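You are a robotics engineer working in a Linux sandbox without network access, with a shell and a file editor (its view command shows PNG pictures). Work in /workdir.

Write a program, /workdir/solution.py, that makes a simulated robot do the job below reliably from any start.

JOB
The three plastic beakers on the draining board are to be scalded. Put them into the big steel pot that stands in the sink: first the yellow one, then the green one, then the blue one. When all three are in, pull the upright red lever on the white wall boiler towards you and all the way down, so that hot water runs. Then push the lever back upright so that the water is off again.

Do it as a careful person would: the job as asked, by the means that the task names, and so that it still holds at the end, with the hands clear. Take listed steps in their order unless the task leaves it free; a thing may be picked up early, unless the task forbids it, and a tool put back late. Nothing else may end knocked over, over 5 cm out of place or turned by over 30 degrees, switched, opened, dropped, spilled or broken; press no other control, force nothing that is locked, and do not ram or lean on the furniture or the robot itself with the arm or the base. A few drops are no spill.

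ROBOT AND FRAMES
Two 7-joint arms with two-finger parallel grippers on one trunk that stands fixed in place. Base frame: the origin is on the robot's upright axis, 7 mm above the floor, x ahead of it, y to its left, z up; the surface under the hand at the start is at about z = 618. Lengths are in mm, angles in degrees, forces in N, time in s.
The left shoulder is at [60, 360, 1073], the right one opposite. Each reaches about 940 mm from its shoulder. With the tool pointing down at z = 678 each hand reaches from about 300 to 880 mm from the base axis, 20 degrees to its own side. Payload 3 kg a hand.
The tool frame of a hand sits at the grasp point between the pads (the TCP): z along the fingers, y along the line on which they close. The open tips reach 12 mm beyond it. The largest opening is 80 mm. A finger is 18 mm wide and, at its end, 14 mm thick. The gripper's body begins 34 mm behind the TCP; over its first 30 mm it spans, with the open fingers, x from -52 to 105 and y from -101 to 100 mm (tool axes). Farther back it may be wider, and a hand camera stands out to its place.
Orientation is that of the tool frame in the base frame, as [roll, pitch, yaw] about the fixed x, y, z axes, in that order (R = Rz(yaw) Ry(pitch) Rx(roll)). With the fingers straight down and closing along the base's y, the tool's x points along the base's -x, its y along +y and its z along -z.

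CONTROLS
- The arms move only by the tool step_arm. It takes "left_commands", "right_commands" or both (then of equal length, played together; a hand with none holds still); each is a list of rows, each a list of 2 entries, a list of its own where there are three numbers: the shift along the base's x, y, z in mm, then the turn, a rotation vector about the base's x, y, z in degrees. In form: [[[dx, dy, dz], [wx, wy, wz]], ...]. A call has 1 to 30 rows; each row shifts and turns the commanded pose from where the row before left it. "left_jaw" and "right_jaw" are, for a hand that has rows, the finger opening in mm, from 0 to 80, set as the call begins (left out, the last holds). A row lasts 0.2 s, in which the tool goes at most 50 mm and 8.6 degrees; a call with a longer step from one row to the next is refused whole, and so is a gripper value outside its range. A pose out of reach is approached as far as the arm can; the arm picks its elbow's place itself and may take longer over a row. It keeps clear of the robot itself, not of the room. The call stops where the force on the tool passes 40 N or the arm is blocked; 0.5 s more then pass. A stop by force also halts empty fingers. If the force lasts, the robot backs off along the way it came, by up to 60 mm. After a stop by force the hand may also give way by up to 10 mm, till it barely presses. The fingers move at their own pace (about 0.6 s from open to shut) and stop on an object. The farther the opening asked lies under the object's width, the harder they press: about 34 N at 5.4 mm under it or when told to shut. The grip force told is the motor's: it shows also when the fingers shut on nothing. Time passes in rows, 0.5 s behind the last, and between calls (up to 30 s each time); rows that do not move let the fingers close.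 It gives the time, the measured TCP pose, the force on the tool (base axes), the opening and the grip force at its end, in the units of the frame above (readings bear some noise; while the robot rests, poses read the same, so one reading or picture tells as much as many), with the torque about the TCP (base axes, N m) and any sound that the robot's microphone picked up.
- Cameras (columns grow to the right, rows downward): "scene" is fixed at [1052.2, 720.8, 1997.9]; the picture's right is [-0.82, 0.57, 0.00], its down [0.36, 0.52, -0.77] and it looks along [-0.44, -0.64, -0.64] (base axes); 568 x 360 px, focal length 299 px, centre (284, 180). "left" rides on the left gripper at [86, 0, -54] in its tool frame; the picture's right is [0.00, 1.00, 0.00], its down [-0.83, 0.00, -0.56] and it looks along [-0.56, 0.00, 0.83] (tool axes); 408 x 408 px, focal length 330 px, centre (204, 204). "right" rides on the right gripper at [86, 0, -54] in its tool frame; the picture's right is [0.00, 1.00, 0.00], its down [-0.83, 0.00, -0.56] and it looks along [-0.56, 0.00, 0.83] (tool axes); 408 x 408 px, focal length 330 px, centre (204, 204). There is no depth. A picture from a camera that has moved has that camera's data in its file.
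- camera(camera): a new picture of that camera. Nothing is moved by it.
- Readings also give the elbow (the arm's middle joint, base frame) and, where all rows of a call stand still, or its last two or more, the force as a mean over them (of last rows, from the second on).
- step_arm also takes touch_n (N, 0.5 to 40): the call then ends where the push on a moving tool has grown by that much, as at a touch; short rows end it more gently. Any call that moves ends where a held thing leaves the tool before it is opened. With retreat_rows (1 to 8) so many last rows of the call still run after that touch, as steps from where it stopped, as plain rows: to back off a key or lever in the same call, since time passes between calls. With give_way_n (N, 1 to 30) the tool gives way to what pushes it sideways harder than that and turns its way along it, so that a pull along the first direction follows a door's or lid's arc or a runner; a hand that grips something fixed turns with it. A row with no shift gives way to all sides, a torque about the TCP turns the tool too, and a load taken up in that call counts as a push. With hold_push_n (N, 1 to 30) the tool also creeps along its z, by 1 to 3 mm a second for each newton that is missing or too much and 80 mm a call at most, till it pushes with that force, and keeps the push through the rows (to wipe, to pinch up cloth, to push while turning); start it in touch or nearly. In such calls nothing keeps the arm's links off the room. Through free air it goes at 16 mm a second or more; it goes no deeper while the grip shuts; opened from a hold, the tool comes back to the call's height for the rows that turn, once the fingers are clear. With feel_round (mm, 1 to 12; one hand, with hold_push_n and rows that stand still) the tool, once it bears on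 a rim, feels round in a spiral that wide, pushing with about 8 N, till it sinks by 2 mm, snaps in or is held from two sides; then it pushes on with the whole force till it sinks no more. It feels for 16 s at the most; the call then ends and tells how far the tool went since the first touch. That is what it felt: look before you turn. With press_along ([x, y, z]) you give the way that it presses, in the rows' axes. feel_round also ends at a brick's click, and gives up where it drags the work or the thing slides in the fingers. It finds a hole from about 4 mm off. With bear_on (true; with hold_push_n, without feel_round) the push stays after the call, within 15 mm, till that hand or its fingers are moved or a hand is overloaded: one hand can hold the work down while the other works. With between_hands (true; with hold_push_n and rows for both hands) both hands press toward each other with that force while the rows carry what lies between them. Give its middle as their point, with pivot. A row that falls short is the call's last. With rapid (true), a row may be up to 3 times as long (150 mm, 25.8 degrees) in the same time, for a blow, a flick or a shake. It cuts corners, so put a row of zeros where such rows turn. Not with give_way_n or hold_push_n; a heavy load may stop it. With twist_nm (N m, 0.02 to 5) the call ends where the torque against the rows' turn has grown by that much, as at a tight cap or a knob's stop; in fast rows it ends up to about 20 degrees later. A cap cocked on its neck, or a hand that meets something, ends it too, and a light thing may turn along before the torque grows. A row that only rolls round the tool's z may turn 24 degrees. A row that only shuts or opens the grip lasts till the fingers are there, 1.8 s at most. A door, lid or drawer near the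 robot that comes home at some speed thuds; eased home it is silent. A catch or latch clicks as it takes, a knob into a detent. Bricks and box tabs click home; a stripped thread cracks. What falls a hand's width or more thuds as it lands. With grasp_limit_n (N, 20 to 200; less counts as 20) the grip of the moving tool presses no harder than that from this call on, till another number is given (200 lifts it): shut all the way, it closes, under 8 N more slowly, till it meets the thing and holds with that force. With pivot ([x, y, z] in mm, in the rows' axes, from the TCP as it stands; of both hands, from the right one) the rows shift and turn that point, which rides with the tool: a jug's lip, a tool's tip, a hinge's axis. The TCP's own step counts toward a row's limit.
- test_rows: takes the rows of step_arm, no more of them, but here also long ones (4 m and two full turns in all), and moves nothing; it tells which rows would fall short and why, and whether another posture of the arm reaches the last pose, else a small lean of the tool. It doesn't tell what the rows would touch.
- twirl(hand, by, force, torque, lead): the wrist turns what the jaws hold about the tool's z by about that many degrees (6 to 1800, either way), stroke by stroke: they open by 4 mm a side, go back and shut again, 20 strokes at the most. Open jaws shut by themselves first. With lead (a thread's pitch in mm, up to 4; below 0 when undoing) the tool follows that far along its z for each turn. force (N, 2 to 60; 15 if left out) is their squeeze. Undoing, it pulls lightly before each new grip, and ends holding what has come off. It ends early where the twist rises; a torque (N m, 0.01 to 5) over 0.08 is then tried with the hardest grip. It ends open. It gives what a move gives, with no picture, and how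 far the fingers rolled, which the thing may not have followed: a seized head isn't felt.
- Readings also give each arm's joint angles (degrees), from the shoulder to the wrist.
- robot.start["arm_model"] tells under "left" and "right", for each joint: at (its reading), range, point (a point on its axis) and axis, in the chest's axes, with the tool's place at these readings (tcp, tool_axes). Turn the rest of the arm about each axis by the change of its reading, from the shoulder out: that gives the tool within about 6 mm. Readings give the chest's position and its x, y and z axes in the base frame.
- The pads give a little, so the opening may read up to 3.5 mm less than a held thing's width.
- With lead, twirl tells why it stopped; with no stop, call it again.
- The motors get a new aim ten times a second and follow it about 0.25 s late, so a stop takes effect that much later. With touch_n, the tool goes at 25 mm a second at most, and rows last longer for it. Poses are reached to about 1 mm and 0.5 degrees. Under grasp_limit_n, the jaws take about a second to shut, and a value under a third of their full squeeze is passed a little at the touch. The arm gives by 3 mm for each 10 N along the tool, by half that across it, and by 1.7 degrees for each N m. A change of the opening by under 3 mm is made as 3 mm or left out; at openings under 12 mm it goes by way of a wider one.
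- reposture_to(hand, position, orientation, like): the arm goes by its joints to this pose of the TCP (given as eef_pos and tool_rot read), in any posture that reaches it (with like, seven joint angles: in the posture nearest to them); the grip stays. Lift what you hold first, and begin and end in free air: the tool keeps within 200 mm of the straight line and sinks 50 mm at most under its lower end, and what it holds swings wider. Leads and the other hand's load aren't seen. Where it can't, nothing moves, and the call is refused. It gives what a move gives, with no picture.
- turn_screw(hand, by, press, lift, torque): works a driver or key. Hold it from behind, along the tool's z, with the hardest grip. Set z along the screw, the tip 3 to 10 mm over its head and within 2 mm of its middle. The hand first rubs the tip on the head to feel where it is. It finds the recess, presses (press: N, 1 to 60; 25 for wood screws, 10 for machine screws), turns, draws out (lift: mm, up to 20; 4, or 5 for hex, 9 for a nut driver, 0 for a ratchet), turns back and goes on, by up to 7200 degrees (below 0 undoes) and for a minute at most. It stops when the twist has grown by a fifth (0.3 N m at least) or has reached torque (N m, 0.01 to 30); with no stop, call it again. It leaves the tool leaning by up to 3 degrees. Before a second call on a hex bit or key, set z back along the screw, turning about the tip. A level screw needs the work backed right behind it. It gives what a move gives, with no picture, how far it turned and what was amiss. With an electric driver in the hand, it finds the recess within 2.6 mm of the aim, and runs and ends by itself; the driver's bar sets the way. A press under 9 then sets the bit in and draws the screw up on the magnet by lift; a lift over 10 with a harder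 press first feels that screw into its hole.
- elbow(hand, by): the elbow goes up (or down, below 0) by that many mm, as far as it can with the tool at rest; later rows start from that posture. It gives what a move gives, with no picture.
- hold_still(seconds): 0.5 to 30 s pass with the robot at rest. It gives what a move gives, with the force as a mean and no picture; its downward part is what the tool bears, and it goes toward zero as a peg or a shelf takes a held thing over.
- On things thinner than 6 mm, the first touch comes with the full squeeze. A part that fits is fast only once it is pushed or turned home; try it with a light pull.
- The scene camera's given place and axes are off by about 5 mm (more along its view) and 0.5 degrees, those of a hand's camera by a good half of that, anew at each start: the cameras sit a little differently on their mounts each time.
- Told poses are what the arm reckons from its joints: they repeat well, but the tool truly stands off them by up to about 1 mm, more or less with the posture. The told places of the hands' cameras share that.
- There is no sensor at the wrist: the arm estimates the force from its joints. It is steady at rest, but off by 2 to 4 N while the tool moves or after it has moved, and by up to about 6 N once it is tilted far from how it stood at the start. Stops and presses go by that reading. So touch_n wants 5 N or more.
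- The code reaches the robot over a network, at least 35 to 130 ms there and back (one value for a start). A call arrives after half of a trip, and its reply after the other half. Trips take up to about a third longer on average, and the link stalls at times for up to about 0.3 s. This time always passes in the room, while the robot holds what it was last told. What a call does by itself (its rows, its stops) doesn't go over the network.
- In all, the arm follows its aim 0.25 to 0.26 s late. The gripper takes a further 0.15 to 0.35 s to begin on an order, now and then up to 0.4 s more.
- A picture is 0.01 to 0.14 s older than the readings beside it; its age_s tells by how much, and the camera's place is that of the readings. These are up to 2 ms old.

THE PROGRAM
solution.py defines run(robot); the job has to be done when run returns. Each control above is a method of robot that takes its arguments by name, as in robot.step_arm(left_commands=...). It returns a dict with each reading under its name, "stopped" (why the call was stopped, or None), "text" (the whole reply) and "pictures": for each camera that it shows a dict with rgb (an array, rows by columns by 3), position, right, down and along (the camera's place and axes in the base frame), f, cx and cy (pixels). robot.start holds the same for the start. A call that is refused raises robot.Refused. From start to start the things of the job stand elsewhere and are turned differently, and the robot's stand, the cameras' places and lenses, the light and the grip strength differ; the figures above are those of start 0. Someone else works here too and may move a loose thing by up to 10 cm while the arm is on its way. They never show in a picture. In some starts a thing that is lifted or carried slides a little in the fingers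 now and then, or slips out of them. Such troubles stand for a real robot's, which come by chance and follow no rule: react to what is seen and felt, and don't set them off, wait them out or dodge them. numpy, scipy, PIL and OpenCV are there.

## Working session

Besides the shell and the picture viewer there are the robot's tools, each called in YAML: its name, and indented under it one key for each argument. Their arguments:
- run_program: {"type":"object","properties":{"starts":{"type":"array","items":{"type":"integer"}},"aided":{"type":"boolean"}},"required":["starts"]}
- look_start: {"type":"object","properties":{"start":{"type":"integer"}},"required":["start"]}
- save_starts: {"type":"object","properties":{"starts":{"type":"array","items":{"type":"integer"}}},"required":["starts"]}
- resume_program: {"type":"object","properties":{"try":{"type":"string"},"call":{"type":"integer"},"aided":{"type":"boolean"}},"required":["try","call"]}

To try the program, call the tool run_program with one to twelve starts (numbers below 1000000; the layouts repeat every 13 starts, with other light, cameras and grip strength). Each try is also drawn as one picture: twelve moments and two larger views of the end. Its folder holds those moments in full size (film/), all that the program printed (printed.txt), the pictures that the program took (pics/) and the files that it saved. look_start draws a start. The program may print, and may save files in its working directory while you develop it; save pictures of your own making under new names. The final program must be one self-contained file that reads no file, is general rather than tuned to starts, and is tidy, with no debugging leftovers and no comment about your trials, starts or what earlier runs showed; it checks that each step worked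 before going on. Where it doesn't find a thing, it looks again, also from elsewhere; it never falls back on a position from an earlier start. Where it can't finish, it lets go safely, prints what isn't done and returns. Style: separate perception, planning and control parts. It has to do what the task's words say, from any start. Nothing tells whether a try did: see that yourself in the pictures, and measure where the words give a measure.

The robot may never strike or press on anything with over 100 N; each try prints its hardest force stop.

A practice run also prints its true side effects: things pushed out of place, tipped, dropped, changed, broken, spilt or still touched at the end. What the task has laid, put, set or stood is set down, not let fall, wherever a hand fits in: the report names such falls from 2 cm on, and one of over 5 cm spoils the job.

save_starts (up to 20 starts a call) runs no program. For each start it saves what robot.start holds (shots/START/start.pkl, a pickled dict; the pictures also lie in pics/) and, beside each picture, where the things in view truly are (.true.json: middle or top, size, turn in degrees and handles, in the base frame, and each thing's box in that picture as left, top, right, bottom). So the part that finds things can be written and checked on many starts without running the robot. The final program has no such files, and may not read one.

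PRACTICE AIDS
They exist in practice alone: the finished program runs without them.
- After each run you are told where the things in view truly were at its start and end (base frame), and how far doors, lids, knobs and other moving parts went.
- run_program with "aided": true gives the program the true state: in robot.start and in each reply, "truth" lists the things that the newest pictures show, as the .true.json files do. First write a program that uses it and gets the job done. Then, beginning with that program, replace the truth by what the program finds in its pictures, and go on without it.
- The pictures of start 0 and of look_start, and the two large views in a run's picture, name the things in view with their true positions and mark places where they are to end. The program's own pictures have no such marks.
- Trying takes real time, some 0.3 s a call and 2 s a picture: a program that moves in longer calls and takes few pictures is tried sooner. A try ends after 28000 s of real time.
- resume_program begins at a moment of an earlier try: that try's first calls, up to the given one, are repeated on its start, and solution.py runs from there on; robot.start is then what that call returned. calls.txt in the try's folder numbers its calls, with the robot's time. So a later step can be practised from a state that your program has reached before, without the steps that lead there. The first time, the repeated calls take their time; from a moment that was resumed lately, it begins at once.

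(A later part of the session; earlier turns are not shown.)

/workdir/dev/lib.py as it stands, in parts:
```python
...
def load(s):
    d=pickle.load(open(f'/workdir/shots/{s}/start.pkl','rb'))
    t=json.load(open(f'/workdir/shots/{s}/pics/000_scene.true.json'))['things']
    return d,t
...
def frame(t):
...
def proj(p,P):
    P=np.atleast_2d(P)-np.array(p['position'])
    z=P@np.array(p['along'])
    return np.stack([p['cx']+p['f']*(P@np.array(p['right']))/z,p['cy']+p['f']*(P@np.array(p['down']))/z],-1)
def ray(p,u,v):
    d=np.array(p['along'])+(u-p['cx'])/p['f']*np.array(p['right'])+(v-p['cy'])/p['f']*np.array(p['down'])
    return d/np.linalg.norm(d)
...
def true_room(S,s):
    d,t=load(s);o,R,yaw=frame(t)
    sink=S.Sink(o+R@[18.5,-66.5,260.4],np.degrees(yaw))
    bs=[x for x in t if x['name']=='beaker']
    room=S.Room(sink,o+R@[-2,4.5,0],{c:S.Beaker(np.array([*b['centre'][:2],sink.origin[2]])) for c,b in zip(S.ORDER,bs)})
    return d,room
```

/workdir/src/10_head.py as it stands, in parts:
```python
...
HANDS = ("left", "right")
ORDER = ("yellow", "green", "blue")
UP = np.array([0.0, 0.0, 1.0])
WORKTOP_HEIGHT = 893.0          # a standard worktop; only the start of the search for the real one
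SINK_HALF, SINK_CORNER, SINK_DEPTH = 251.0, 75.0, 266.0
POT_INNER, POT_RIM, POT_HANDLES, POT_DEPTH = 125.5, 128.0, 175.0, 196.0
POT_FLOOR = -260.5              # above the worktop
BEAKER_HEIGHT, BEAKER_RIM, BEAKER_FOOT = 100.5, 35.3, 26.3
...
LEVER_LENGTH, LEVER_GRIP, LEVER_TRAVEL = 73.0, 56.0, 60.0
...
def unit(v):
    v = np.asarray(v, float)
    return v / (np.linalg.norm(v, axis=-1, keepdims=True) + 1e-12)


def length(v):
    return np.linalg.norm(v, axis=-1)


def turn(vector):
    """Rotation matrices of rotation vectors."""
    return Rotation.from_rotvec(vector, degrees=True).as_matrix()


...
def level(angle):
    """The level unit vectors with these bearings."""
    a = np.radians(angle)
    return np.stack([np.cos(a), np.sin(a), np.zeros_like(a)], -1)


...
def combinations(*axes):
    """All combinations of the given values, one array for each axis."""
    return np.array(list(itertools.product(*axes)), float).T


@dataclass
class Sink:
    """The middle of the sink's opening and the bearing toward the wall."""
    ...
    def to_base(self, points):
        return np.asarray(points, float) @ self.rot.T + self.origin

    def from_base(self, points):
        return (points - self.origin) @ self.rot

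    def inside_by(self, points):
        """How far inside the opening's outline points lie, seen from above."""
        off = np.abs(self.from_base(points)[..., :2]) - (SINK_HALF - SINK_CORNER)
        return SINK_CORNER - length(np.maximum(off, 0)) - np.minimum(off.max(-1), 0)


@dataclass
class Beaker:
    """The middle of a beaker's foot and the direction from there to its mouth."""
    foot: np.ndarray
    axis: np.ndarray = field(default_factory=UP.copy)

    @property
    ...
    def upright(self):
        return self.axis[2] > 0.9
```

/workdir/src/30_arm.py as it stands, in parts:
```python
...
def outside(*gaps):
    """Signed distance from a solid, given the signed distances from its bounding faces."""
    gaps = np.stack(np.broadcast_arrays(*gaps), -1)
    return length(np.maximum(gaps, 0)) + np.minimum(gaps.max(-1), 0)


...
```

View /workdir/pics/a.png

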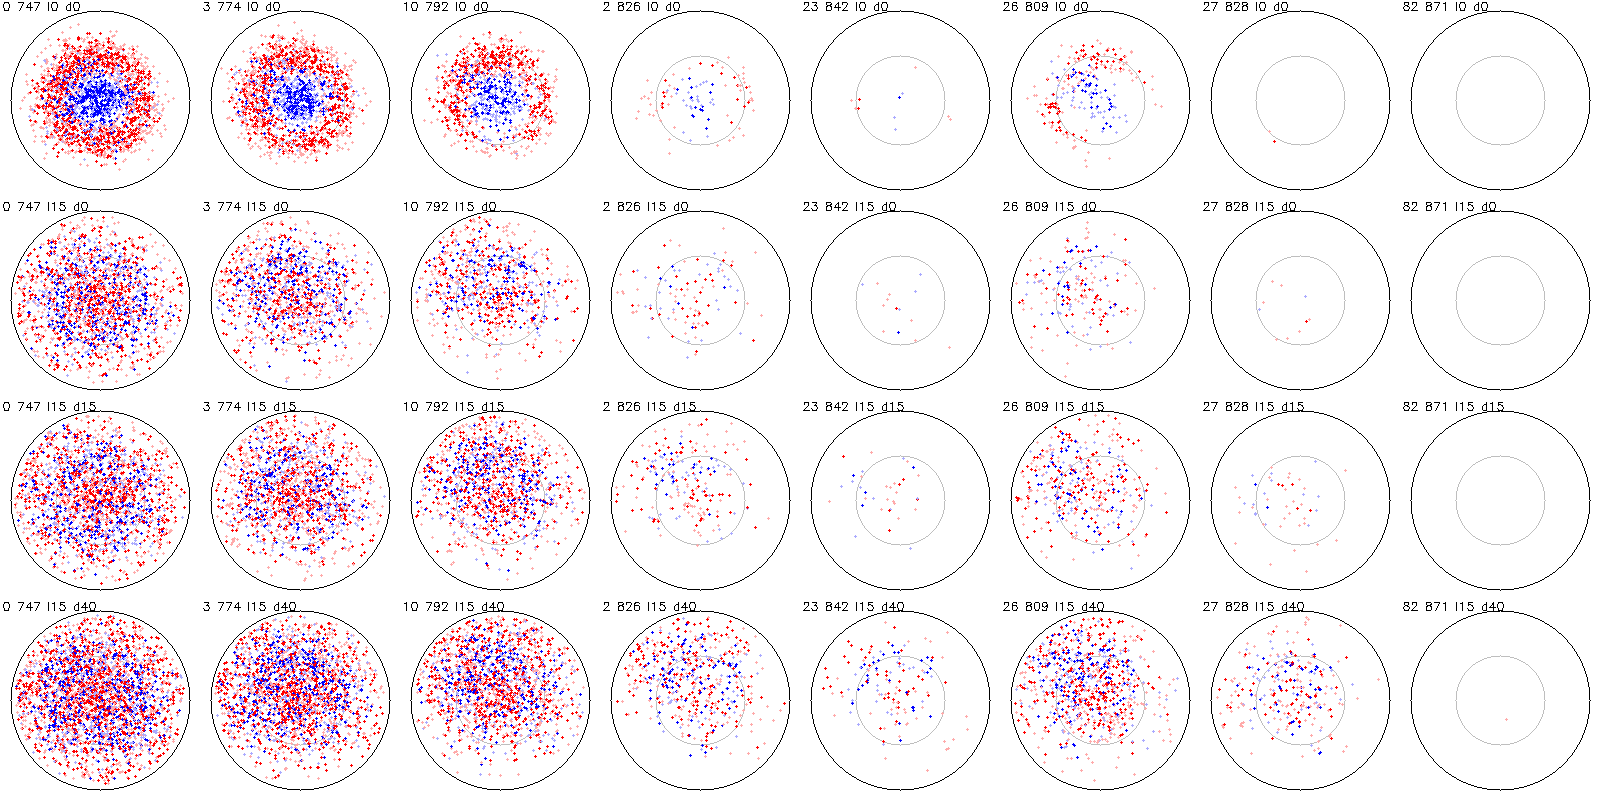

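```bash
cd /workdir; cat > dev/f1.py <<'E'
import sys; sys.path.insert(0,'dev')
from lib import *
from scipy import ndimage as nd
from scipy.signal import fftconvolve
ims=[load(s)[0]['pictures'][c]['rgb'] for s in range(93) for c in ('left','right')]
def orient(im):
    g=np.log(im.mean(2)+20);z=nd.gaussian_filter(g,1,(0,1))+1j*nd.gaussian_filter(g,1,(1,0));return z**2/(abs(z)**2+.03**2)
O=[orient(i) for i in ims];out=[];SH=[]
for sl in (np.s_[270:,:120],np.s_[270:,288:]):
    C=[o[sl] for o in O];ref=np.mean(C,0)
    for it in range(5):
        sh=[]
        for c in C:
            k=fftconvolve(c,np.conj(ref)[::-1,::-1],'full').real;cy,cx=np.array(c.shape)-1;k=k[cy-25:cy+26,cx-25:cx+26]
            sh.append(np.array(np.unravel_index(k.argmax(),k.shape))-25)
        sh=np.array(sh)-np.mean(sh,0);ref=np.mean([nd.shift(c,-s,order=1) for c,s in zip(C,sh)],0)
    print(sh.std(0),abs(sh).max(0));SH.append(sh)
    m=np.mean([nd.shift(i[sl].mean(2),-s,order=1,mode='nearest') for i,s in zip(ims,sh)],0)
    col=[]
    for a in (255*(m/255)**.6,abs(ref)*300):
        a=cv2.cvtColor(cv2.resize(np.clip(a,0,255).astype(np.uint8),None,fx=4,fy=4,interpolation=cv2.INTER_CUBIC),8)[80:]
        col.append(a)
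    out+=col
print(np.corrcoef(np.hstack(SH).T).round(2))
Image.fromarray(np.hstack(out)).save('pics/a.png')
E
python3 dev/f1.py
```

```text
[7.52234887 7.43716112] [20.07526882 24.97849462]
[7.79784917 9.05834686] [21.         25.01075269]
[[ 1.   -0.23  0.98  0.41]
 [-0.23  1.   -0.27  0.16]
 [ 0.98 -0.27  1.    0.44]
 [ 0.41  0.16  0.44  1.  ]]
```

View /workdir/pics/a.png

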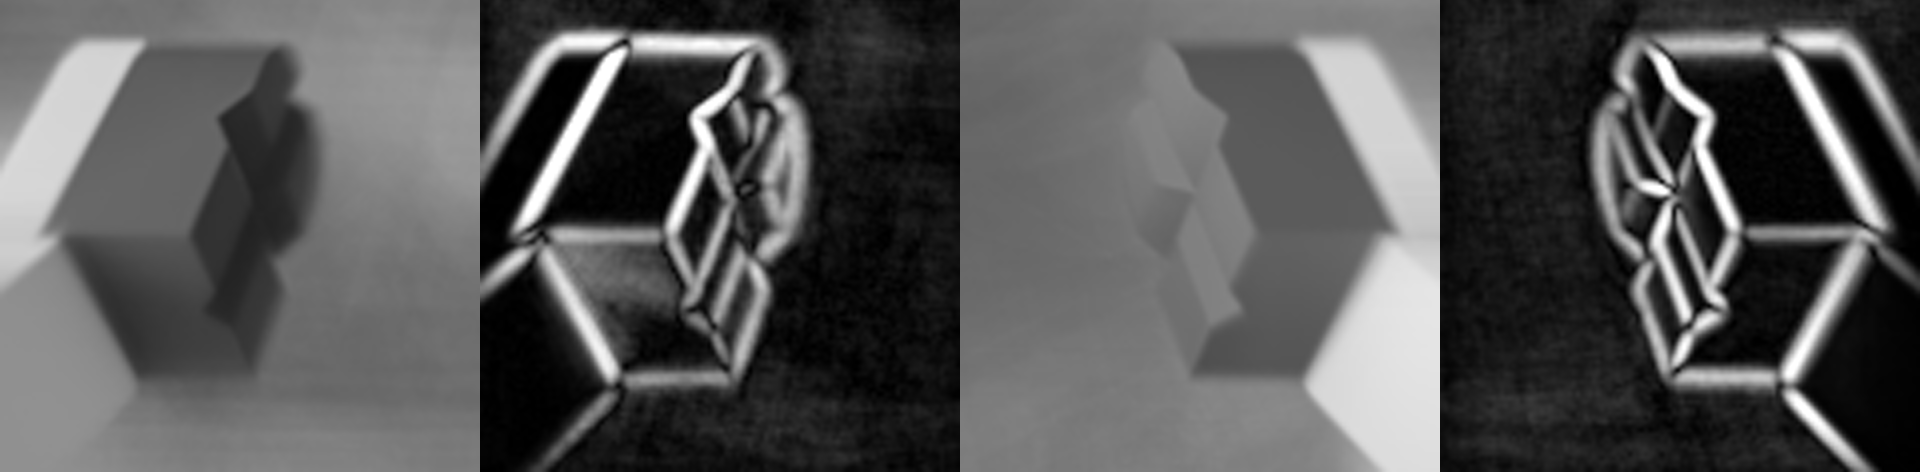

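```bash
cd /workdir; cat > dev/f2.py <<'E'
import sys; sys.path.insert(0,'dev')
from lib import *
from scipy.spatial.transform import Rotation as Rot
C=[];A=[]
for s in range(30):
    d=load(s)[0]
    for h in('left','right'):
        R=Rot.from_euler('xyz',d[h+'_tool_rot'],degrees=True).as_matrix();C.append((d['pictures'][h]['position']-d[h+'_eef_pos'])@R);A.append(d['pictures'][h]['along']@R)
print(np.mean(C,0),np.std(C,0),np.mean(A,0),np.std(A,0))
p=dict(position=np.mean(C,0),right=np.array([0,1,0]),down=np.array([-.828,0,-.5607]),along=np.array([-.5607,0,.828]),f=329.5,cx=204,cy=204)
for n,u,v,x in [('A',20,300.3,9),('B',36.3,300.7,9),('C',70,301,9),('D',10.5,348,9),('E',15.5,349,9),('F',47.5,348.7,9),('G',34.5,385.7,-9),('H',63.7,385,-9),('I',1.2,332.5,9),('J',15,407,-9.5),('K',57,327,9)]:
    d=ray(p,u,v);print(n,(p['position']+d*(x-p['position'][0])/d[0]).round(2))
a=np.linspace(0,6.28,30);ST={}
for s in range(93):
    d,t=load(s);o,R,yaw=frame(t);bs=[x for x in t if x['name']=='beaker']
    for c,p in d['pictures'].items():
        hsv=cv2.cvtColor(cv2.GaussianBlur(p['rgb'].astype(np.float32)/255,(0,0),.8),cv2.COLOR_RGB2HSV)
        shapes={n:np.vstack([np.c_[r*np.cos(a),r*np.sin(a),a*0+z] for r,z in((16,-40),(22,45))])+b['centre'] for n,b in zip('ygb',bs)}
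        shapes['carton']=o+np.array([[215,270,280],[215,330,280],[215,330,400],[215,270,400]])@R.T
        for n,P in shapes.items():
            m=np.zeros(hsv.shape[:2],np.uint8);cv2.fillConvexPoly(m,cv2.convexHull(proj(p,P).astype(np.int32)),1)
            if c!='scene':m[280:,:100]=0;m[280:,308:]=0
            v=hsv[m>0]
            if len(v)>30 and np.median(v[:,1])>.35: ST.setdefault((n,c=='scene'),[]).append(np.percentile(v,[10,50,90],axis=0))
np.set_printoptions(suppress=True,precision=2)
for k in sorted(ST):
    v=np.array(ST[k]);print(k,len(v),'lo',np.percentile(v[:,0],8,axis=0),'med',np.percentile(v[:,1],[3,50,97],axis=0).T.ravel(),'hi',np.percentile(v[:,2],92,axis=0))
E
python3 dev/f2.py
```

```text
[ 86.78029936   0.26267145 -53.69014431] [0.31522372 0.25100222 0.44573792] [-5.62191096e-01  2.11621900e-05  8.27008090e-01] [0.00085788 0.00103761 0.00058521]
A [  9.   -53.85  10.66]
B [  9.   -48.99  10.52]
C [  9.   -39.06  10.41]
D [  9.   -49.25  -4.54]
E [  9.   -47.84  -4.82]
F [  9.   -39.7   -4.73]
G [ -9.   -48.17  -4.84]
H [ -9.   -39.9   -4.65]
I [ 9.000e+00 -5.392e+01 -5.000e-02]
J [ -9.5  -51.31 -10.3 ]
K [  9.   -39.63   1.64]
('b', False) 85 lo [212.51   0.82   0.02] med [213.54 225.64 237.31   0.9    0.98   0.99   0.05   0.16   0.61] hi [241.14   1.     0.68]
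('b', True) 93 lo [212.27   0.13   0.09] med [212.9  215.74 226.46   0.55   0.9    0.98   0.17   0.48   0.66] hi [236.77   1.     0.8 ]
('carton', False) 31 lo [30.39  0.43  0.38] med [30.64 32.59 35.39  0.43  0.51  0.65  0.39  0.59  0.82] hi [35.3   0.69  0.81]
('carton', True) 51 lo [22.1   0.15  0.16] med [28.87 33.17 40.92  0.45  0.59  0.74  0.33  0.44  0.59] hi [191.21   0.94   0.71]
('g', False) 39 lo [110.25   0.58   0.  ] med [118.82 137.25 145.73   0.66   0.9    0.98   0.03   0.25   0.79] hi [147.92   1.     0.79]
('g', True) 92 lo [56.67  0.09  0.11] med [135.64 144.04 169.07   0.46   0.78   0.89   0.17   0.33   0.47] hi [183.27   0.98   0.68]
('y', False) 65 lo [36.74  0.33  0.15] med [38.56 46.32 53.49  0.41  0.96  0.99  0.21  0.78  1.  ] hi [55.05  1.    1.  ]
('y', True) 88 lo [31.43  0.29  0.21] med [38.25 48.8  52.8   0.48  0.92  0.97  0.3   0.57  0.81] hi [53.05  0.99  0.93]
```

```bash
cd /workdir; sed -i 's/^POT_INNER.*/POT_INNER, POT_RIM, POT_HANDLES, POT_DEPTH = 125.7, 128.2, 175.0, 194.5/; s/^CAMERA_IN_TOOL.*/CAMERA_IN_TOOL = np.array([86.8, 0.0, -53.7])/' src/10_head.py
cat > src/20_see.py <<'E'

# ======================================================================================
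# Perception
# ======================================================================================

def ramp(x, zero, one):
    return np.clip((x - zero) / (one - zero), 0, 1)


def climb(score, start, spread, rounds=10, batch=160):
    """Maximise a score of many parameter rows near a start. Returns the best row and its score."""
    rng = np.random.default_rng(0)
    mean, cov = np.asarray(start, float), np.diag(np.square(spread))
    best, best_score = mean, -np.inf
    for _ in range(rounds):
        rows = np.r_[[mean, best], rng.multivariate_normal(mean, cov, batch)]
        scores = score(rows)
        elite = rows[np.argsort(-scores)[:batch // 8]]
        best, best_score = elite[0], scores.max()
        cov = 0.15 * cov + 0.85 * (elite - mean).T @ (elite - mean) / len(elite)
        mean = elite.mean(0)
    return best, best_score


class View:
    """One picture with its camera. A hand's picture also knows the tool's pose and opening."""

    def __init__(self, picture, tool=None, opening=None, mount_error=(0, 0, 0)):
        self.rgb = np.asarray(picture["rgb"], np.float32)
        self.axes = np.array([picture["right"], picture["down"], picture["along"]], float)
        self.told_position = np.array(picture["position"], float)
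        self.focal, self.centre = picture["f"], complex(picture["cx"] - 0.5, picture["cy"] - 0.5)
        self.tool, self.opening = tool, opening
        self._maps = {}
        self.set_mount_error(mount_error)

    def set_mount_error(self, error):
        """Shift the camera in its own axes, and leave the fingers out of the picture."""
        self.position = self.told_position + np.asarray(error) @ self.axes
        self.free = np.ones(self.rgb.shape[:2], np.float32)
        if self.tool is not None:
            pos, rot = self.tool
            for side in (-1, 1):
                corners = [(x, side * (self.opening / 2 + y), z) for x in (-11, 11)
                           for y, z in ((-2, 13), (16, 13), (-2, -6), (8, -30), (30, -30))]
                self.hide(pos + np.array(corners) @ rot.T)

    def hide(self, corners):
        pixels = self.project(corners)
        hull = cv2.convexHull(np.c_[pixels.real, pixels.imag].round().astype(np.int32))
        cv2.fillConvexPoly(self.free, hull, 0)

    def project(self, points):
        """Pixels as complex numbers, column + i row."""
        local = (points - self.position) @ self.axes.T
        return self.centre + self.focal * (local[..., 0] + 1j * local[..., 1]) / np.maximum(local[..., 2], 1)

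    def on_level(self, pixels, height):
        """Where the rays through the pixels meet a level plane."""
        slope = (pixels - self.centre) / self.focal
        rays = np.stack([slope.real, slope.imag, np.ones(slope.shape)], -1) @ self.axes
        return self.position + rays * (height - self.position[2]) / np.minimum(rays[..., 2:], -1e-3)

    @staticmethod
    def sample(image, pixels):
        return ndimage.map_coordinates(image, [pixels.imag, pixels.real], order=1)

    def sees(self, points):
        return self.sample(self.free, self.project(points))

    def edges(self, blur):
        """Edge strength from 0 to 1, with twice the gradient's direction as the complex angle."""
        if "edges" not in self._maps:
            light = np.log(self.rgb + 30)
            dx, dy = (ndimage.gaussian_filter(light, (1, 1, 0), order) for order in ((0, 1, 0), (1, 0, 0)))
            doubled = (dx + 1j * dy) ** 2
            self._maps["edges"] = doubled.mean(2) / (np.abs(doubled).mean(2) + 0.04 ** 2)
        if blur not in self._maps:
            self._maps[blur] = ndimage.gaussian_filter(self._maps["edges"], blur)
        return self._maps[blur]

    def colour(self, name):
        """How much each pixel has this colour, from 0 to 1."""
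        if name not in self._maps:
            smooth = cv2.GaussianBlur(self.rgb, (0, 0), 0.7)
            hue, saturation, value = cv2.split(cv2.cvtColor(smooth, cv2.COLOR_RGB2HSV))
            saturation = saturation * value / (value + 2)
            middle, width, least = {"yellow": (50, 17, np.clip((57 - hue) / 25, 0.2, 0.8)),
                                    "green": (138, 38, 0.45), "blue": (226, 22, 0.68),
                                    "red": (357, 16, 0.45)}[name]
            off = np.abs((hue - middle + 180) % 360 - 180)
            self._maps[name] = ramp(off, width + 4, width - 2) * ramp(saturation, least - 0.1, least + 0.1)
        return self._maps[name]

    def edge_support(self, points, tangents, blur, with_fingers=False):
        """How well edges in the picture follow each of the outlines."""
        pixels = self.project(points)
        along = self.project(points + tangents) - pixels
        agreement = -(self.sample(self.edges(blur), pixels) * np.exp(-2j * np.angle(along))).real
        return (agreement if with_fingers else agreement * self.sample(self.free, pixels)).mean(-1)

    def colour_support(self, name, points, outward, margin):
        """How well each outline has the colour just inside it and not just outside."""
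        inner, outer = self.project(points - margin * outward), self.project(points + margin * outward)
        seen = self.sample(self.free, inner) * self.sample(self.free, outer)
        return (seen * (self.sample(self.colour(name), inner) - self.sample(self.colour(name), outer))).mean(-1)


def along_segments(segments, count):
    """Evenly spread points on line segments, and the segments' directions there."""
    start, end = np.asarray(segments, float).transpose(1, 0, 2)[:, :, None]
    points = start + np.linspace(0.1, 0.9, count)[:, None] * (end - start)
    return points.reshape(-1, 3), np.repeat(unit(end - start), count, 1).reshape(-1, 3)


# ---- the hand cameras' true places

FINGER_EDGES = np.array([
    [(9, 14, 10.6), (9, 0, 10.5)], [(9, 14.1, 10.6), (9, 14.1, -4)], [(9, 9.2, 10.5), (9, 9.4, -4.5)],
    [(9, 8, -4.8), (9, 0, -4.7)], [(9, 8.1, -4.8), (-9, 8.3, -4.8)], [(-9, 8.3, -4.8), (-9, 0, -4.7)],
    [(-9, 8.3, -4.8), (-9.5, 11.5, -10.3)]])


def find_mount_error(views):
    """How far a hand camera sits from its told place, from where the fingers show in its pictures."""
    outlines = []
    for view in views:
        edges = FINGER_EDGES + [0, view.opening / 2, 0]
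        points, tangents = along_segments(np.r_[edges, edges * [1, -1, 1]], 7)
        pos, rot = view.tool
        outlines.append((view, pos + points @ rot.T + view.position - view.told_position, tangents @ rot.T))

    def score(errors, blur):
        support = [view.edge_support(points - (errors @ view.axes)[:, None], tangents, blur, True)
                   for view, points, tangents in outlines]
        return np.mean(support, 0) - 2e-4 * length(errors) ** 2

    grid = combinations(*[np.arange(-9, 9.1, 1)] * 3).T
    return climb(lambda errors: score(errors, 1), grid[score(grid, 2).argmax()], [0.6] * 3, 5, 80)[0]


# ---- the pot and the sink

def pot_outline(pots):
    """The inner and outer edge of the rim."""
    angles = np.arange(0, 360, 3.0)
    radii = POT_RIM + np.resize([-2.3, 2.3], len(angles))
    return pots[..., None, :] + POT_DEPTH * UP + radii[:, None] * level(angles), level(angles + 90)


def sink_outline(origins, headings):
    straight = SINK_HALF - SINK_CORNER
    angles = np.arange(7.5, 90, 15)
    points = np.r_[[(SINK_HALF, y, 0) for y in np.linspace(-straight, straight, 20)],
                   [straight, straight, 0] + SINK_CORNER * level(angles)]
    tangents = level(np.r_[np.zeros(20), angles] + 90)
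    rots = turn((headings[:, None] + [0, 90, 180, 270]).reshape(-1, 1) * UP).transpose(0, 2, 1)
    shape = (len(headings), -1, 3)
    return origins[:, None] + (points @ rots).reshape(shape), (tangents @ rots).reshape(shape)


def pot_support(views, pots, blur):
    return sum(view.edge_support(*pot_outline(pots), blur) for view in views)


def sink_support(views, rows, height, blur):
    """Support for sinks given as rows of x, y and heading."""
    outline = sink_outline(np.c_[rows[:, :2], np.full(len(rows), height)], rows[:, 2])
    return sum(view.edge_support(*outline, blur) for view in views)


def pot_candidates(views, centre, reach, count):
    """The likeliest places of the pot on the level of the centre and within reach of it."""
    xs, ys = (np.arange(-r, r + 1, 7.0) for r in reach)
    grid = centre + combinations(xs, ys, [0]).T
    scores = np.concatenate([pot_support(views, part, 3) for part in np.array_split(grid, len(xs))])
    peaks = np.flatnonzero(scores == ndimage.maximum_filter(scores.reshape(len(xs), -1), 9).ravel())
    return grid[peaks[np.argsort(-scores[peaks])[:count]]]


def fit_pot(views, pot, spread):
    """The pot near a guess, how clear its rim is where it is in view, and how much rim is in view."""
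    pot = climb(lambda pots: pot_support(views, pots, 3), pot, spread, 6)[0]
    pot, support = climb(lambda pots: pot_support(views, pots, 1), pot, np.minimum(spread, 2), 6)
    seen = sum(view.sees(pot_outline(pot)[0]).mean() for view in views)
    return pot, support / max(seen, 0.15), seen


def fit_sink(views, guess, height):
    row = np.r_[guess.origin[:2], guess.heading]
    for blur, spread in ((3, [8, 8, 2]), (2, [3, 3, 0.7])):
        row, support = climb(lambda rows, b=blur: sink_support(views, rows, height, b), row, spread, 5)
    return Sink(np.r_[row[:2], height], row[2]), support


def find_pot_and_sink(views):
    """Search all that the arms reach for the pot with the sink round it.

    The sink's heading is only known up to a quarter turn. Returns None if they don't show.
    """
    best, best_support = None, 0.03
    centre = np.array([600, 0, WORKTOP_HEIGHT + POT_FLOOR])
    for guess in pot_candidates(views, centre, (500, 1050), 6):
        pot = fit_pot(views, guess, [5, 5, 4])[0]
        height = pot[2] - POT_FLOOR
        offsets = np.arange(-120, 121, 12.0)
        rows = combinations(offsets + pot[0], offsets + pot[1], np.arange(0, 90, 4.0)).T
        row = rows[sink_support(views, rows, height, 3).argmax()]
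        sink, support = fit_sink(views, Sink(np.r_[row[:2], height], row[2]), height)
        support *= pot_support(views, pot, 1)
        if support > best_support:
            best, best_support = (pot, sink), support
    return best


def face_the_wall(views, sink):
    """Of the sink's four headings, the one with the robot in front and the beakers on the board."""
    def evidence(option):
        if option.from_base(np.zeros(3))[0] > -SINK_HALF:
            return -1
        return sum(find_beaker(views, colour, option) is not None for colour in ORDER)

    options = [Sink(sink.origin, (sink.heading + quarter + 180) % 360 - 180) for quarter in (0, 90, 180, 270)]
    scores = [evidence(option) for option in options]
    return options[int(np.argmax(scores))] if max(scores) > max(0, sorted(scores)[-2]) else None


# ---- the beakers

def across(axis, toward):
    """Two unit vectors square to the axis, the first as near the given direction as may be."""
    first = unit(toward - (toward * axis).sum(-1, keepdims=True) * axis)
    return first, np.cross(axis, first)


def cone_outline(eye, foot, axis, height, foot_radius, top_radius, count=12):
    """Points, tangents and outward directions of the silhouettes of blunt cones."""
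    near, side = across(axis, eye - foot)
    eye_height, eye_radius = ((eye - foot) * axis).sum(-1), ((eye - foot) * near).sum(-1)
    widening = (top_radius - foot_radius) / height
    limb = np.arccos(np.clip((foot_radius + widening * eye_height) / (eye_radius + 1e-6), -1, 1))[:, None]
    run = (np.arange(count) + 0.5) / count
    near_arc, far_arc = limb * (2 * run - 1), np.pi + (np.pi - limb) * (2 * run - 1)
    foot_arc = np.where(eye_height[:, None] > 0, near_arc, far_arc)
    top_arc = np.where(eye_height[:, None] < height, near_arc, far_arc)
    angles = np.c_[foot_arc, top_arc, limb + 0 * run, -limb + 0 * run][..., None]
    heights = height * np.r_[0 * run, 0 * run + 1, run, run][:, None]
    radial = np.cos(angles) * near[:, None] + np.sin(angles) * side[:, None]
    points = foot[:, None] + heights * axis[:, None] + (foot_radius + widening * heights) * radial
    on_arc = (np.arange(4 * count) < 2 * count)[:, None]
    tangents = np.where(on_arc, np.cross(axis[:, None], radial), axis[:, None] + widening * radial)
    outward = unit(np.cross(tangents, points - eye))
    from_middle = points - (foot + height / 2 * axis)[:, None]
    return points, tangents, outward * np.sign((outward * from_middle).sum(-1, keepdims=True))


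def beaker_outline(view, feet, axes):
    return cone_outline(view.position, feet, np.broadcast_to(axes, feet.shape),
                        BEAKER_HEIGHT, BEAKER_FOOT, BEAKER_RIM)


def beaker_support(views, colour, feet, axes, fine):
    """How well beakers fit the pictures, for the part of their outlines that is in view."""
    support, seen = 0, 0
    for view in views:
        points, tangents, outward = beaker_outline(view, feet, axes)
        pixel = length(feet.mean(0) - view.position) / view.focal
        weight = 1 if view.tool is not None else 0.5
        fit = view.colour_support(colour, points, outward, min(3 * pixel, 7) if fine else 9)
        if fine:
            fit = (fit + view.edge_support(points, tangents, 1)) / 2
        support, seen = support + weight * fit, seen + weight * view.sees(points).mean(-1)
    return support / (np.maximum(seen, 0.3) + 0.1)


def resting(rows, height, lying):
    """Feet and axes of beakers at rest on a level, from rows of their middles' x, y and heading."""
    if not lying:
        return np.c_[rows[:, :2], np.full(len(rows), height)], np.tile(UP, (len(rows), 1))
    axes = unit(level(rows[:, 2]) + UP * (BEAKER_RIM - BEAKER_FOOT) / BEAKER_HEIGHT)
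    middles = np.c_[rows[:, :2], np.full(len(rows), height + (BEAKER_RIM + BEAKER_FOOT) / 2)]
    return middles - BEAKER_HEIGHT / 2 * axes, axes


def fit_resting_beaker(views, colour, height, lying, allowed):
    """The best fit, and its support, of a beaker on one level and at allowed places."""
    rng = np.random.default_rng(0)
    middles = []
    for view in views:
        rows, columns = np.nonzero(view.colour(colour) * view.free > 0.6)
        found = view.on_level(columns + 1j * rows, height + (31 if lying else 55))
        middles.append(rng.permutation(found[allowed(found)])[:200 if lying else 700])
    middles = np.concatenate(middles)
    if not len(middles):
        return None, 0
    headings = np.arange(0, 360, 30.0) if lying else [0.0]
    rows = np.array([(x, y, heading) for x, y, _ in middles for heading in headings])

    def score(rows, fine=False):
        return beaker_support(views, colour, *resting(rows, height, lying), fine)

    fits = []
    start = rows[score(rows).argmax()]
    for flip in (0, 180) if lying else (0,):
        row = climb(score, start + [0, 0, flip], [6, 6, 12], 4, 80)[0]
        fits.append(climb(lambda rows: score(rows, True), row, [4, 4, 5], 7, 96))
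    row, support = max(fits, key=lambda fit: fit[1])
    feet, axes = resting(row[None], height, lying)
    return Beaker(feet[0], axes[0]), min(support, score(row[None])[0])


BEAKER_SEEN = 0.42


def find_beaker(views, colour, sink, anywhere=False):
    """The beaker standing on the board or, if anywhere, also lying, in the sink or in the pot."""
    def on_board(points):
        local = sink.from_base(points)
        return (np.abs(local[:, 0]) < 310) & (local[:, 1] > 150) & (local[:, 1] < 1300)

    def in_sink(points):
        return sink.inside_by(points) > 15

    places = [(0, False, on_board)]
    if anywhere:
        places += [(POT_FLOOR, False, in_sink), (0, True, on_board), (POT_FLOOR, True, in_sink)]
    best, best_support = None, BEAKER_SEEN
    for height, lying, allowed in places:
        beaker, support = fit_resting_beaker(views, colour, sink.origin[2] + height, lying, allowed)
        if support - 0.04 * lying > best_support:
            best, best_support = beaker, support
    return best

E
cat > dev/t1.py <<'E'
import sys,os,time; sys.path.insert(0,'dev');sys.path.insert(0,'.')
os.system('cat src/10_head.py src/20_see.py src/30_arm.py > dev/S1.py')
from lib import *
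import S1 as S
from S1 import *
np.set_printoptions(suppress=True,precision=1,linewidth=200)
def views(d,cal=True):
    V=[View(d['pictures']['scene'])]
    for h in HANDS:
        v=View(d['pictures'][h],(np.array(d[h+'_eef_pos']),Rotation.from_euler('xyz',d[h+'_tool_rot'],degrees=True).as_matrix()),d[h+'_gripper_width'])
        if cal:v.set_mount_error(find_mount_error([v]))
        V.append(v)
    return V
if __name__=='__main__':
  E={}
  for s in range(93):
    d,room=true_room(S,s);room.pot=room.sink.to_base([-19.8,71.4,-260.4])
    for cal in (0,1):
        V=views(d,cal)
        for v in V:
            k='scene' if v.tool is None else 'hand'
            if k=='scene' and cal:continue
            if v.sees(pot_outline(room.pot)[0]).mean()>.9:
                p,c,_=fit_pot([v],room.pot,[5,5,.01]);E.setdefault(('pot',k,cal),[]).append([*(p-room.pot)[:2],c*100])
                if k=='hand':p,c,_=fit_pot([v],room.pot,[5,5,5]);E.setdefault(('potz',k,cal),[]).append(p-room.pot)
            for c,b in room.beakers.items():
                if v.sees(beaker_outline(v,b.foot[None],UP)[0]).mean()>.9:
                    f,sup=fit_resting_beaker([v],c,b.foot[2],False,lambda p:length(p-b.foot)<400)
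                    E.setdefault((c,k,cal),[]).append([*((f.foot-b.foot)[:2] if f else (999,999)),sup*100])
  for k in sorted(E):
    e=np.array(E[k]);m=np.median(e,0);print(k,len(e),'med',m,'sd',1.48*np.median(abs(e-m),0),'min',e.min(0),'max',e.max(0))
E
time python3 dev/t1.py
```

```text
('blue', 'hand', 0) 72 med [-2.4 -0.4 74.6] sd [3.2 2.2 3.9] min [-25.5 -20.2  50. ] max [ 4.8  7.6 79.4]
('blue', 'hand', 1) 72 med [-2.2 -0.6 74.5] sd [1.5 1.7 3.8] min [-23.6 -20.   49.9] max [ 3.2  2.5 79.4]
('blue', 'scene', 0) 93 med [-0.4  2.1 64.6] sd [10.6 16.5  9.6] min [-161.7 -276.2    0. ] max [999.  999.   75.7]
('green', 'hand', 0) 9 med [-1.3  1.  67.1] sd [1.3 1.1 3.9] min [-2.6 -2.3 60. ] max [ 2.8  3.7 77.9]
('green', 'hand', 1) 9 med [ 0.7  0.  66.8] sd [2.1 1.1 2.9] min [-1.9 -1.9 59.6] max [ 3.4  2.3 78. ]
('green', 'scene', 0) 93 med [ 0.1 -0.8 55.7] sd [ 8.3 12.9 14.5] min [-56.4 -39.6   0. ] max [999.  999.   68.8]
('pot', 'hand', 0) 78 med [-1.5  1.9 76.2] sd [2.9 3.1 3.2] min [-9.2 -4.5 64.8] max [ 4.2 10.  80.8]
('pot', 'hand', 1) 77 med [-1.7  2.  76.4] sd [1.8 2.  3.2] min [-6.4 -2.6 69.8] max [ 3.8  7.5 80.9]
('pot', 'scene', 0) 93 med [ 1.4  3.  61.5] sd [10.2 11.7  6.8] min [-36.7 -28.   34.9] max [24.5 31.6 73.8]
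('potz', 'hand', 0) 78 med [-2.   2.2  0.1] sd [2.7 3.1 3. ] min [ -9.   -4.8 -11. ] max [4.5 9.1 6.8]
('potz', 'hand', 1) 77 med [-1.9  2.1 -0.3] sd [1.6 2.1 2.4] min [-5.8 -2.5 -4.6] max [2.3 7.1 5.7]
('yellow', 'hand', 0) 45 med [-1.7 -1.4 72. ] sd [2.7 3.9 6.4] min [-7.3 -8.9 23.3] max [31.2 47.5 81.7]
('yellow', 'hand', 1) 45 med [-1.4 -1.8 72.8] sd [1.4 2.2 4.2] min [-5.6 -7.2 23.3] max [31.8 44.2 81.6]
('yellow', 'scene', 0) 93 med [-0.5 -4.5 58.8] sd [10.  17.6 12.3] min [-78.5 -62.8   0. ] max [999.  999.   72.8]
real	1m0.451s
user	0m59.503s
sys	0m1.168s
```

```bash
cd /workdir; cat > dev/t2.py <<'E'
from t1 import *
ims=[]
for s in range(93):
    d,room=true_room(S,s)
    for v in views(d)[1:]:
        for c,b in room.beakers.items():
            if v.sees(beaker_outline(v,b.foot[None],UP)[0]).mean()>.6:
                f,sup=fit_resting_beaker([v],c,b.foot[2],False,lambda p:length(p-b.foot)<400)
                if f is None or length(f.foot-b.foot)>9 or sup<.5:
                    print(s,c,f and f.foot-b.foot,round(sup,2));im=v.rgb.astype(np.uint8).copy();m=cv2.cvtColor((v.colour(c)*255).astype(np.uint8),8)
                    if f:
                      for p in v.project(beaker_outline(v,f.foot[None],UP)[0][0]):cv2.circle(m,(round(p.real),round(p.imag)),0,(255,0,0))
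                    p=v.project(b.middle);ims.append(np.vstack([cv2.resize(cv2.getRectSubPix(i,(140,140),(p.real,p.imag)),None,fx=1.5,fy=1.5) for i in (im,m)]))
Image.fromarray(np.hstack(ims[:9])).save('pics/a.png')
E
cat > dev/t3.py <<'E'
from t1 import *
E=[]
for s in range(int(sys.argv[1]),93,int(sys.argv[2])):
    d,room=true_room(S,s);V=views(d);t0=time.time()
    r=find_pot_and_sink(V)
    if r is None: print(s,'none');continue
    k=face_the_wall(V,r[1])
    if k is None: print(s,'no heading',r[1].origin-room.sink.origin);continue
    e=np.r_[k.origin-room.sink.origin,k.heading-room.sink.heading];sup=sink_support(V,np.r_[k.origin[:2],k.heading][None],k.origin[2],2)[0]
    if length(e[:3])>15 or abs(e[3])>1.5:print(s,e,round(sup,2),round(pot_support(V,r[0],1),2),round(time.time()-t0,1))
    else:E.append(e)
print(np.mean(E,0),np.std(E,0))
E
python3 dev/t2.py & sleep 2; time python3 dev/t3.py 0 1; wait
```

```text
0 yellow [-5.6 -7.2  0. ] 0.41
2 blue [-23.6 -20.    0. ] 0.5
4 yellow [-1.8 -5.9  0. ] 0.15
9 yellow [-3.9 -2.   0. ] 0.29
33 yellow [31.  33.2  0. ] 0.24
35 yellow [34.2 46.9  0. ] 0.42
39 yellow [31.8 30.8  0. ] 0.23
43 yellow [29.2 45.8  0. ] 0.5
48 yellow [-3.6 -3.1  0. ] 0.38
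78 yellow [16.4 44.2  0. ] 0.24
3 [26.5 -0.  -6.9 -0.7] 0.66 0.93 5.7
8 [ 17.1 -10.  -15.1  -0.3] 0.48 0.54 6.1
11 [ -6.7 -21.5   0.9  -0.3] 0.54 0.62 6.0
14 [ 17.  -16.8 -25.6  -0.1] 0.61 0.71 5.6
15 [ 7.2 12.8 -9.1 -0.5] 0.45 0.62 5.6
20 [  3.7   0.6 -20.9  -0.2] 0.65 1.16 5.9
25 no heading [ 25.3  -4.9 -18. ]
34 [13.2  7.5  3.1  0.1] 0.58 0.67 5.7
37 [ 40.8 -19.6 -45.5  -1.2] 0.46 0.52 5.7
47 [ -9.5  69.  -93.1   2.5] 0.37 0.48 6.0
55 [ 20.1   0.3 -14.7  -0.5] 0.86 1.25 6.0
59 [ 18.3  -5.5 -12.7  -2.4] 0.7 1.08 5.9
60 [ 4.7  3.9 18.9  0.5] 0.58 0.68 5.9
86 [  1.1 -17.    1.    0.2] 0.43 0.63 5.7
[ 0.4 -0.3 -1.   0. ] [2.7 3.1 5.1 0.3]
real	9m27.188s
user	9m39.180s
sys	0m17.407s
```

View /workdir/pics/a.png

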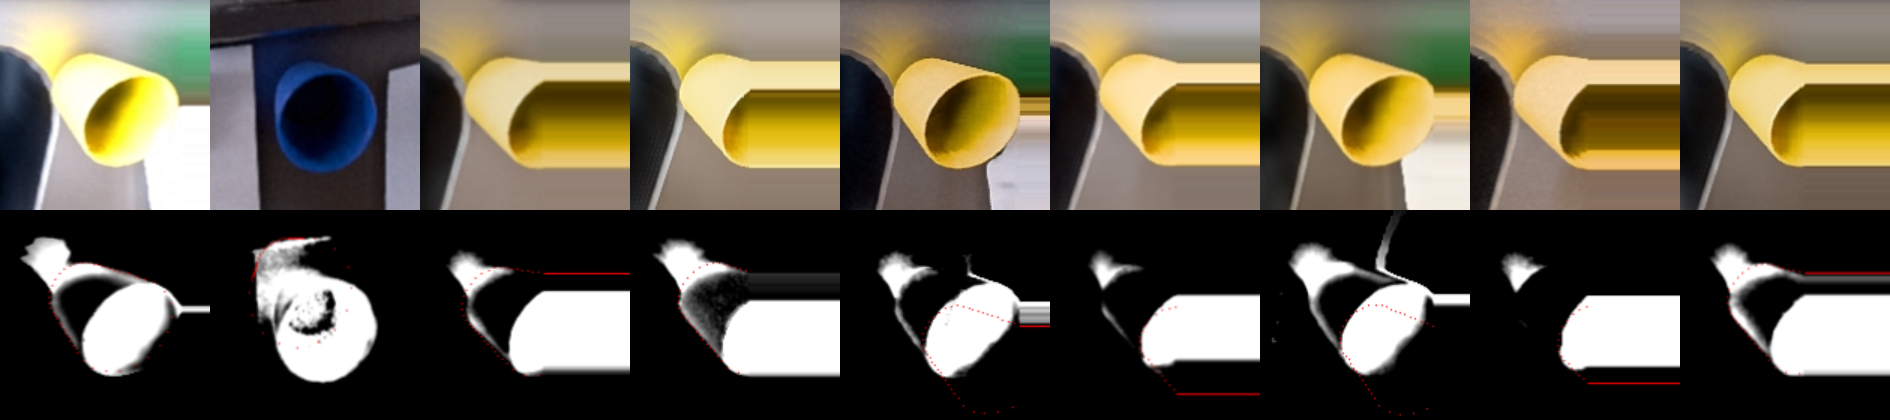

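```bash
cd /workdir; cat > dev/ed.py <<'E'
def sub(path,old,new):
    s=open(path).read();assert s.count(old)==1,(s.count(old),old);open(path,'w').write(s.replace(old,new))
def between(path,a,b,new):
    s=open(path).read();assert s.count(a)==1,(s.count(a),a);i=s.index(a);j=s.index(b,i) if b else len(s);open(path,'w').write(s[:i]+new+s[j:])
E
cat > /tmp/e.py <<'E'
import sys;sys.path.insert(0,'dev')
from ed import *
f='src/20_see.py'
sub(f,'''            self._maps[blur] = ndimage.gaussian_filter(self._maps["edges"], blur)''','''            gain = np.hypot(1.7, blur) / np.hypot(1.7, 1)
            self._maps[blur] = gain * ndimage.gaussian_filter(self._maps["edges"], blur)''')
between(f,'            middle, width, least = {','            off = np.abs((hue','''            paler_than_card = np.clip((57 - hue) / 25 - 0.5 * ramp(value, 190, 230), 0.2, 0.8)
            middle, width, least = {"yellow": (50, 17, paler_than_card), "green": (138, 38, 0.45),
                                    "blue": (226, 22, 0.7 - 0.25 * ramp(value, 60, 150)),
                                    "red": (357, 16, 0.45)}[name]
''')
sub(f,'paler_than_card = ','purer_than_card = ');sub(f,'17, paler_than_card','17, purer_than_card')
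between(f,'def fit_pot(','    seen = sum(view.sees(pot_outline','''def fit_pot(views, guess, spread):
    """The pot near a guess, how clear its rim is where it is in view, and how much rim is in view."""
    def score(pots, blur):
        return pot_support(views, pots, blur) - 0.002 * ((pots[:, 2] - guess[2]) / spread[2]) ** 2

    pot = climb(lambda pots: score(pots, 3), guess, spread, 6)[0]
    pot, support = climb(lambda pots: score(pots, 1), pot, np.minimum(spread, 2), 6)
''')
sub(f,'fit_pot(views, guess, [5, 5, 4])','fit_pot(views, guess, [5, 5, 3])')
between(f,'def face_the_wall','# ---- the beakers','''def face_the_wall(views, sink):
    """Of the sink's four headings, the one with the robot in front and the beakers on the board."""
    def evidence(option):
        if option.from_base(np.zeros(3))[0] > -SINK_HALF:
            return 0
        return sum(fit_resting_beaker(views, colour, sink.origin[2], False, option.on_board)[1]
                   for colour in ORDER)

    options = [Sink(sink.origin, (sink.heading + quarter + 180) % 360 - 180) for quarter in (0, 90, 180, 270)]
    scores = [evidence(option) for option in options]
    return options[int(np.argmax(scores))] if max(scores) > sorted(scores)[-2] + 0.25 else None


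''')
between(f,'def beaker_support','def resting','''def beaker_support(views, colour, feet, axes, slack):
    """How well beakers fit the pictures within the slack, for the part of them that is in view."""
    support, seen = 0, 0
    angles = np.linspace(-1.3, 1.3, 12)[:, None]
    for view in views:
        points, tangents, outward = beaker_outline(view, feet, axes)
        near, side = across(axes, view.position - feet)
        radial = np.cos(angles) * near[:, None] + np.sin(angles) * side[:, None]
        lip = (feet + BEAKER_HEIGHT * axes)[:, None] + (BEAKER_RIM - 2) * radial
        pixel = length(feet.mean(0) - view.position) / view.focal
        blur = int(np.clip(round(slack / pixel), 1, 6))
        filled = view.sample(view.colour(colour), view.project(points - 12 * outward)).mean(-1)
        in_view = view.sees(points).mean(-1)
        edges = (0.8 * view.edge_support(points, tangents, blur)
                 + 0.2 * view.edge_support(lip, np.cross(axes[:, None], radial), blur))
        contrast = view.colour_support(colour, points, outward, min(2 * pixel + 1.5 * slack, 9))
        weight = 1 if view.tool is not None else 0.3
        support += weight * (0.4 * contrast + 0.6 * edges * ramp(filled, 0, 0.6 * in_view + 1e-3))
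        seen += weight * in_view
    return support / (0.9 * np.maximum(seen, 0.27) + 0.06)


''')
between(f,'    def score(rows, fine=False)',None,'''    def score(rows, slack):
        return beaker_support(views, colour, *resting(rows, height, lying), slack)

    start = rows[score(rows, 6).argmax()]
    offsets = np.arange(-40, 41, 4.0)
    rows = start + combinations(offsets, offsets, [-15, 0, 15, 165, 180, 195] if lying else [0]).T
    row = climb(lambda rows: score(rows, 2.5), rows[score(rows, 2.5).argmax()], [2, 2, 6], 3, 64)[0]
    row, support = climb(lambda rows: score(rows, 0.7), row, [1.5, 1.5, 3], 5, 64)
    feet, axes = resting(row[None], height, lying)
    return Beaker(feet[0], axes[0]), support


BEAKER_SEEN = 0.4


def find_beaker(views, colour, sink, anywhere=False):
    """The beaker standing on the board or, if anywhere, also lying, in the sink or in the pot."""
    places = [(0, False, sink.on_board)]
    if anywhere:
        places += [(POT_FLOOR, False, sink.holds), (0, True, sink.on_board), (POT_FLOOR, True, sink.holds)]
    best, best_support = None, BEAKER_SEEN
    for height, lying, allowed in places:
        beaker, support = fit_resting_beaker(views, colour, sink.origin[2] + height, lying, allowed)
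        if support - 0.04 * lying > best_support:
            best, best_support = beaker, support
    return best


def fit_held_beaker(view, colour, expected):
    """The beaker in the fingers, which may have swung and slid between the pads; None if not seen."""
    pos, rot = view.tool

    def beakers(rows):
        swing = turn(rows[:, :1] * rot[:, 1] + rows[:, 2:] * rot[:, 0])
        axes = swing @ expected.axis
        return pos + swing @ (expected.foot - pos) - rows[:, 1:2] * axes, axes

    def score(rows, slack):
        return beaker_support([view], colour, *beakers(rows), slack) - 0.002 * rows[:, 2] ** 2

    rows = combinations(np.arange(-45, 46, 2.5), np.arange(-9, 25, 3), [0]).T
    row, support = climb(lambda rows: score(rows, 0.7), rows[score(rows, 2).argmax()], [1.5, 1.5, 1], 7, 96)
    feet, axes = beakers(row[None])
    return Beaker(feet[0], axes[0]) if support > 0.3 else None


# ---- the lever

LEVER_BAR = np.array([(x, y, z) for x in (-3.8, 3.8) for y in (-7.5, 7.5) for z in (22, LEVER_LENGTH)])


@dataclass
class Lever:
    """The lever's pivot, the bearing toward the wall and how far it is pulled from upright."""
    pivot: np.ndarray
    heading: float
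    angle: float

    def direction(self, angle):
        angle = np.radians(np.asarray(angle))[..., None]
        return np.cos(angle) * UP - np.sin(angle) * level(self.heading)

    def angle_of(self, point):
        off = point - self.pivot
        return np.degrees(np.arctan2(-off @ level(self.heading), off[2]))


def lever_outline(view, pivots, directions, heading):
    """The silhouettes of the bar and of the cap that it stands on."""
    width = level(heading + 90)
    thickness = np.cross(width, directions)
    side = across(directions, view.position - pivots)[1]
    half = (7.2 * np.abs(side @ width) + 3.2 * np.abs((side * thickness).sum(-1)) + 1)[:, None] * side
    run = np.linspace(26, LEVER_LENGTH - 3, 10)[:, None]
    flanks = [(pivots + sign * half)[:, None] + run * directions[:, None] for sign in (1, -1)]
    top = (pivots + LEVER_LENGTH * directions)[:, None] + np.linspace(-0.6, 0.6, 10)[:, None] * half[:, None]
    bar = (np.concatenate(flanks + [top], 1), np.repeat(np.stack([directions, directions, side], 1), 10, 1),
           np.repeat(np.stack([side, -side, directions], 1), 10, 1))
    cap = cone_outline(view.position, pivots, directions, 20.0, 16.0, 16.0, 6)
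    return [np.concatenate(parts, 1) for parts in zip(bar, cap)]


def fit_lever(views, guess, spread):
    """The lever with its pivot near the guess, at any angle; None if it is not seen there."""
    def score(rows, slack):
        support = 0
        for view in views:
            points, tangents, outward = lever_outline(view, rows[:, :3], guess.direction(rows[:, 3]), guess.heading)
            blur = int(np.clip(round(slack * view.focal / length(guess.pivot - view.position)), 1, 6))
            support += view.colour_support("red", points, outward, 1 + 1.2 * slack)
            support += view.edge_support(points, tangents, blur)
        return support / (2 * len(views)) - 0.005 * (length(rows[:, :3] - guess.pivot) / spread) ** 2

    offsets = np.linspace(-2.4, 2.4, 9) * spread
    rows = np.r_[guess.pivot, 0] + combinations(offsets, offsets, offsets, np.arange(0, 61, 10)).T
    row = climb(lambda rows: score(rows, 2.5), rows[score(rows, 5).argmax()], [spread / 3] * 3 + [4], 5)[0]
    row, support = climb(lambda rows: score(rows, 0.7), row, [1, 1, 1, 1.5], 7)
    return Lever(row[:3], guess.heading, row[3]) if support > 0.35 else None

''')
between(f,'LEVER_BAR =','@dataclass\nclass Lever','')
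sub('src/10_head.py','''np.minimum(off.max(-1), 0)
''','''np.minimum(off.max(-1), 0)

    def holds(self, points):
        return self.inside_by(points) > 15

    def on_board(self, points):
        local = self.from_base(points)
        return (np.abs(local[..., 0]) < 310) & (local[..., 1] > 150) & (local[..., 1] < 1300)
''')
E
python3 /tmp/e.py; sed -i 's/for cal in (0,1):/for cal in (1,):/; /if k==.scene. and cal/d' dev/t1.py; export OMP_NUM_THREADS=1 OPENBLAS_NUM_THREADS=1; (python3 dev/t1.py; python3 dev/t2.py) & sleep 2; time python3 dev/t3.py 3 11;python3 dev/t3.py 1 12; wait
```

```text
('blue', 'hand', 1) 72 med [-1.3 -0.9 87.5] sd [1.3 1.7 2.6] min [-5.1 -5.2 77.9] max [ 3.2  2.4 92.5]
('blue', 'scene', 1) 93 med [-0.4  0.4 73.3] sd [ 9.3 14.6  6.1] min [-21.9 -34.2  33.9] max [21.1 80.6 80.8]
('green', 'hand', 1) 9 med [ 0.6 -0.8 76.3] sd [1.6 1.5 2.4] min [-1.9 -2.  68.7] max [ 2.8  1.  87.5]
('green', 'scene', 1) 93 med [-0.8  0.2 62.4] sd [ 7.6 11.4 11.5] min [-18.7 -25.9   0. ] max [999.  999.   73.2]
('pot', 'hand', 1) 77 med [-1.7  2.  76.4] sd [1.8 2.  3.2] min [-6.5 -2.6 69.8] max [ 3.7  7.6 80.9]
('pot', 'scene', 1) 93 med [ 1.4  3.1 61.5] sd [10.1 11.7  6.8] min [-36.6 -28.1  34.9] max [24.5 31.7 73.8]
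('potz', 'hand', 1) 77 med [-1.8  2.1 -0.3] sd [1.6 2.1 2.2] min [-5.8 -2.5 -4.3] max [2.3 7.  4.5]
('yellow', 'hand', 1) 45 med [-0.7 -1.4 83.6] sd [1.5 2.  2.2] min [-7.2 -9.7 45.8] max [ 4.1  2.2 91.1]
('yellow', 'scene', 1) 93 med [-0.6 -1.6 66.8] sd [10.3 12.9  9.2] min [-21.6 -72.3   0. ] max [999.  999.   78.2]
3 [26.6 -0.2 -7.  -0.6] 0.88 0.93 5.8
14 [ 17.2 -15.2 -13.1   0.2] 0.82 0.7 6.0
47 [17.1  0.4  2.   1.6] 0.6 0.52 6.1
[ 2.3 -3.4 -2.   0.2] [3.5 2.1 4.2 0.2]
0 yellow [-7.2 -9.7  0. ] 0.46
37 [ 13.  -11.4  -9.2  -0.2] 0.66 0.54 6.1
[ 2.  -0.5 -0.4  0.2] [2.4 3.5 3.3 0.3]
real	0m58.198s
user	0m55.644s
sys	0m1.805s
```

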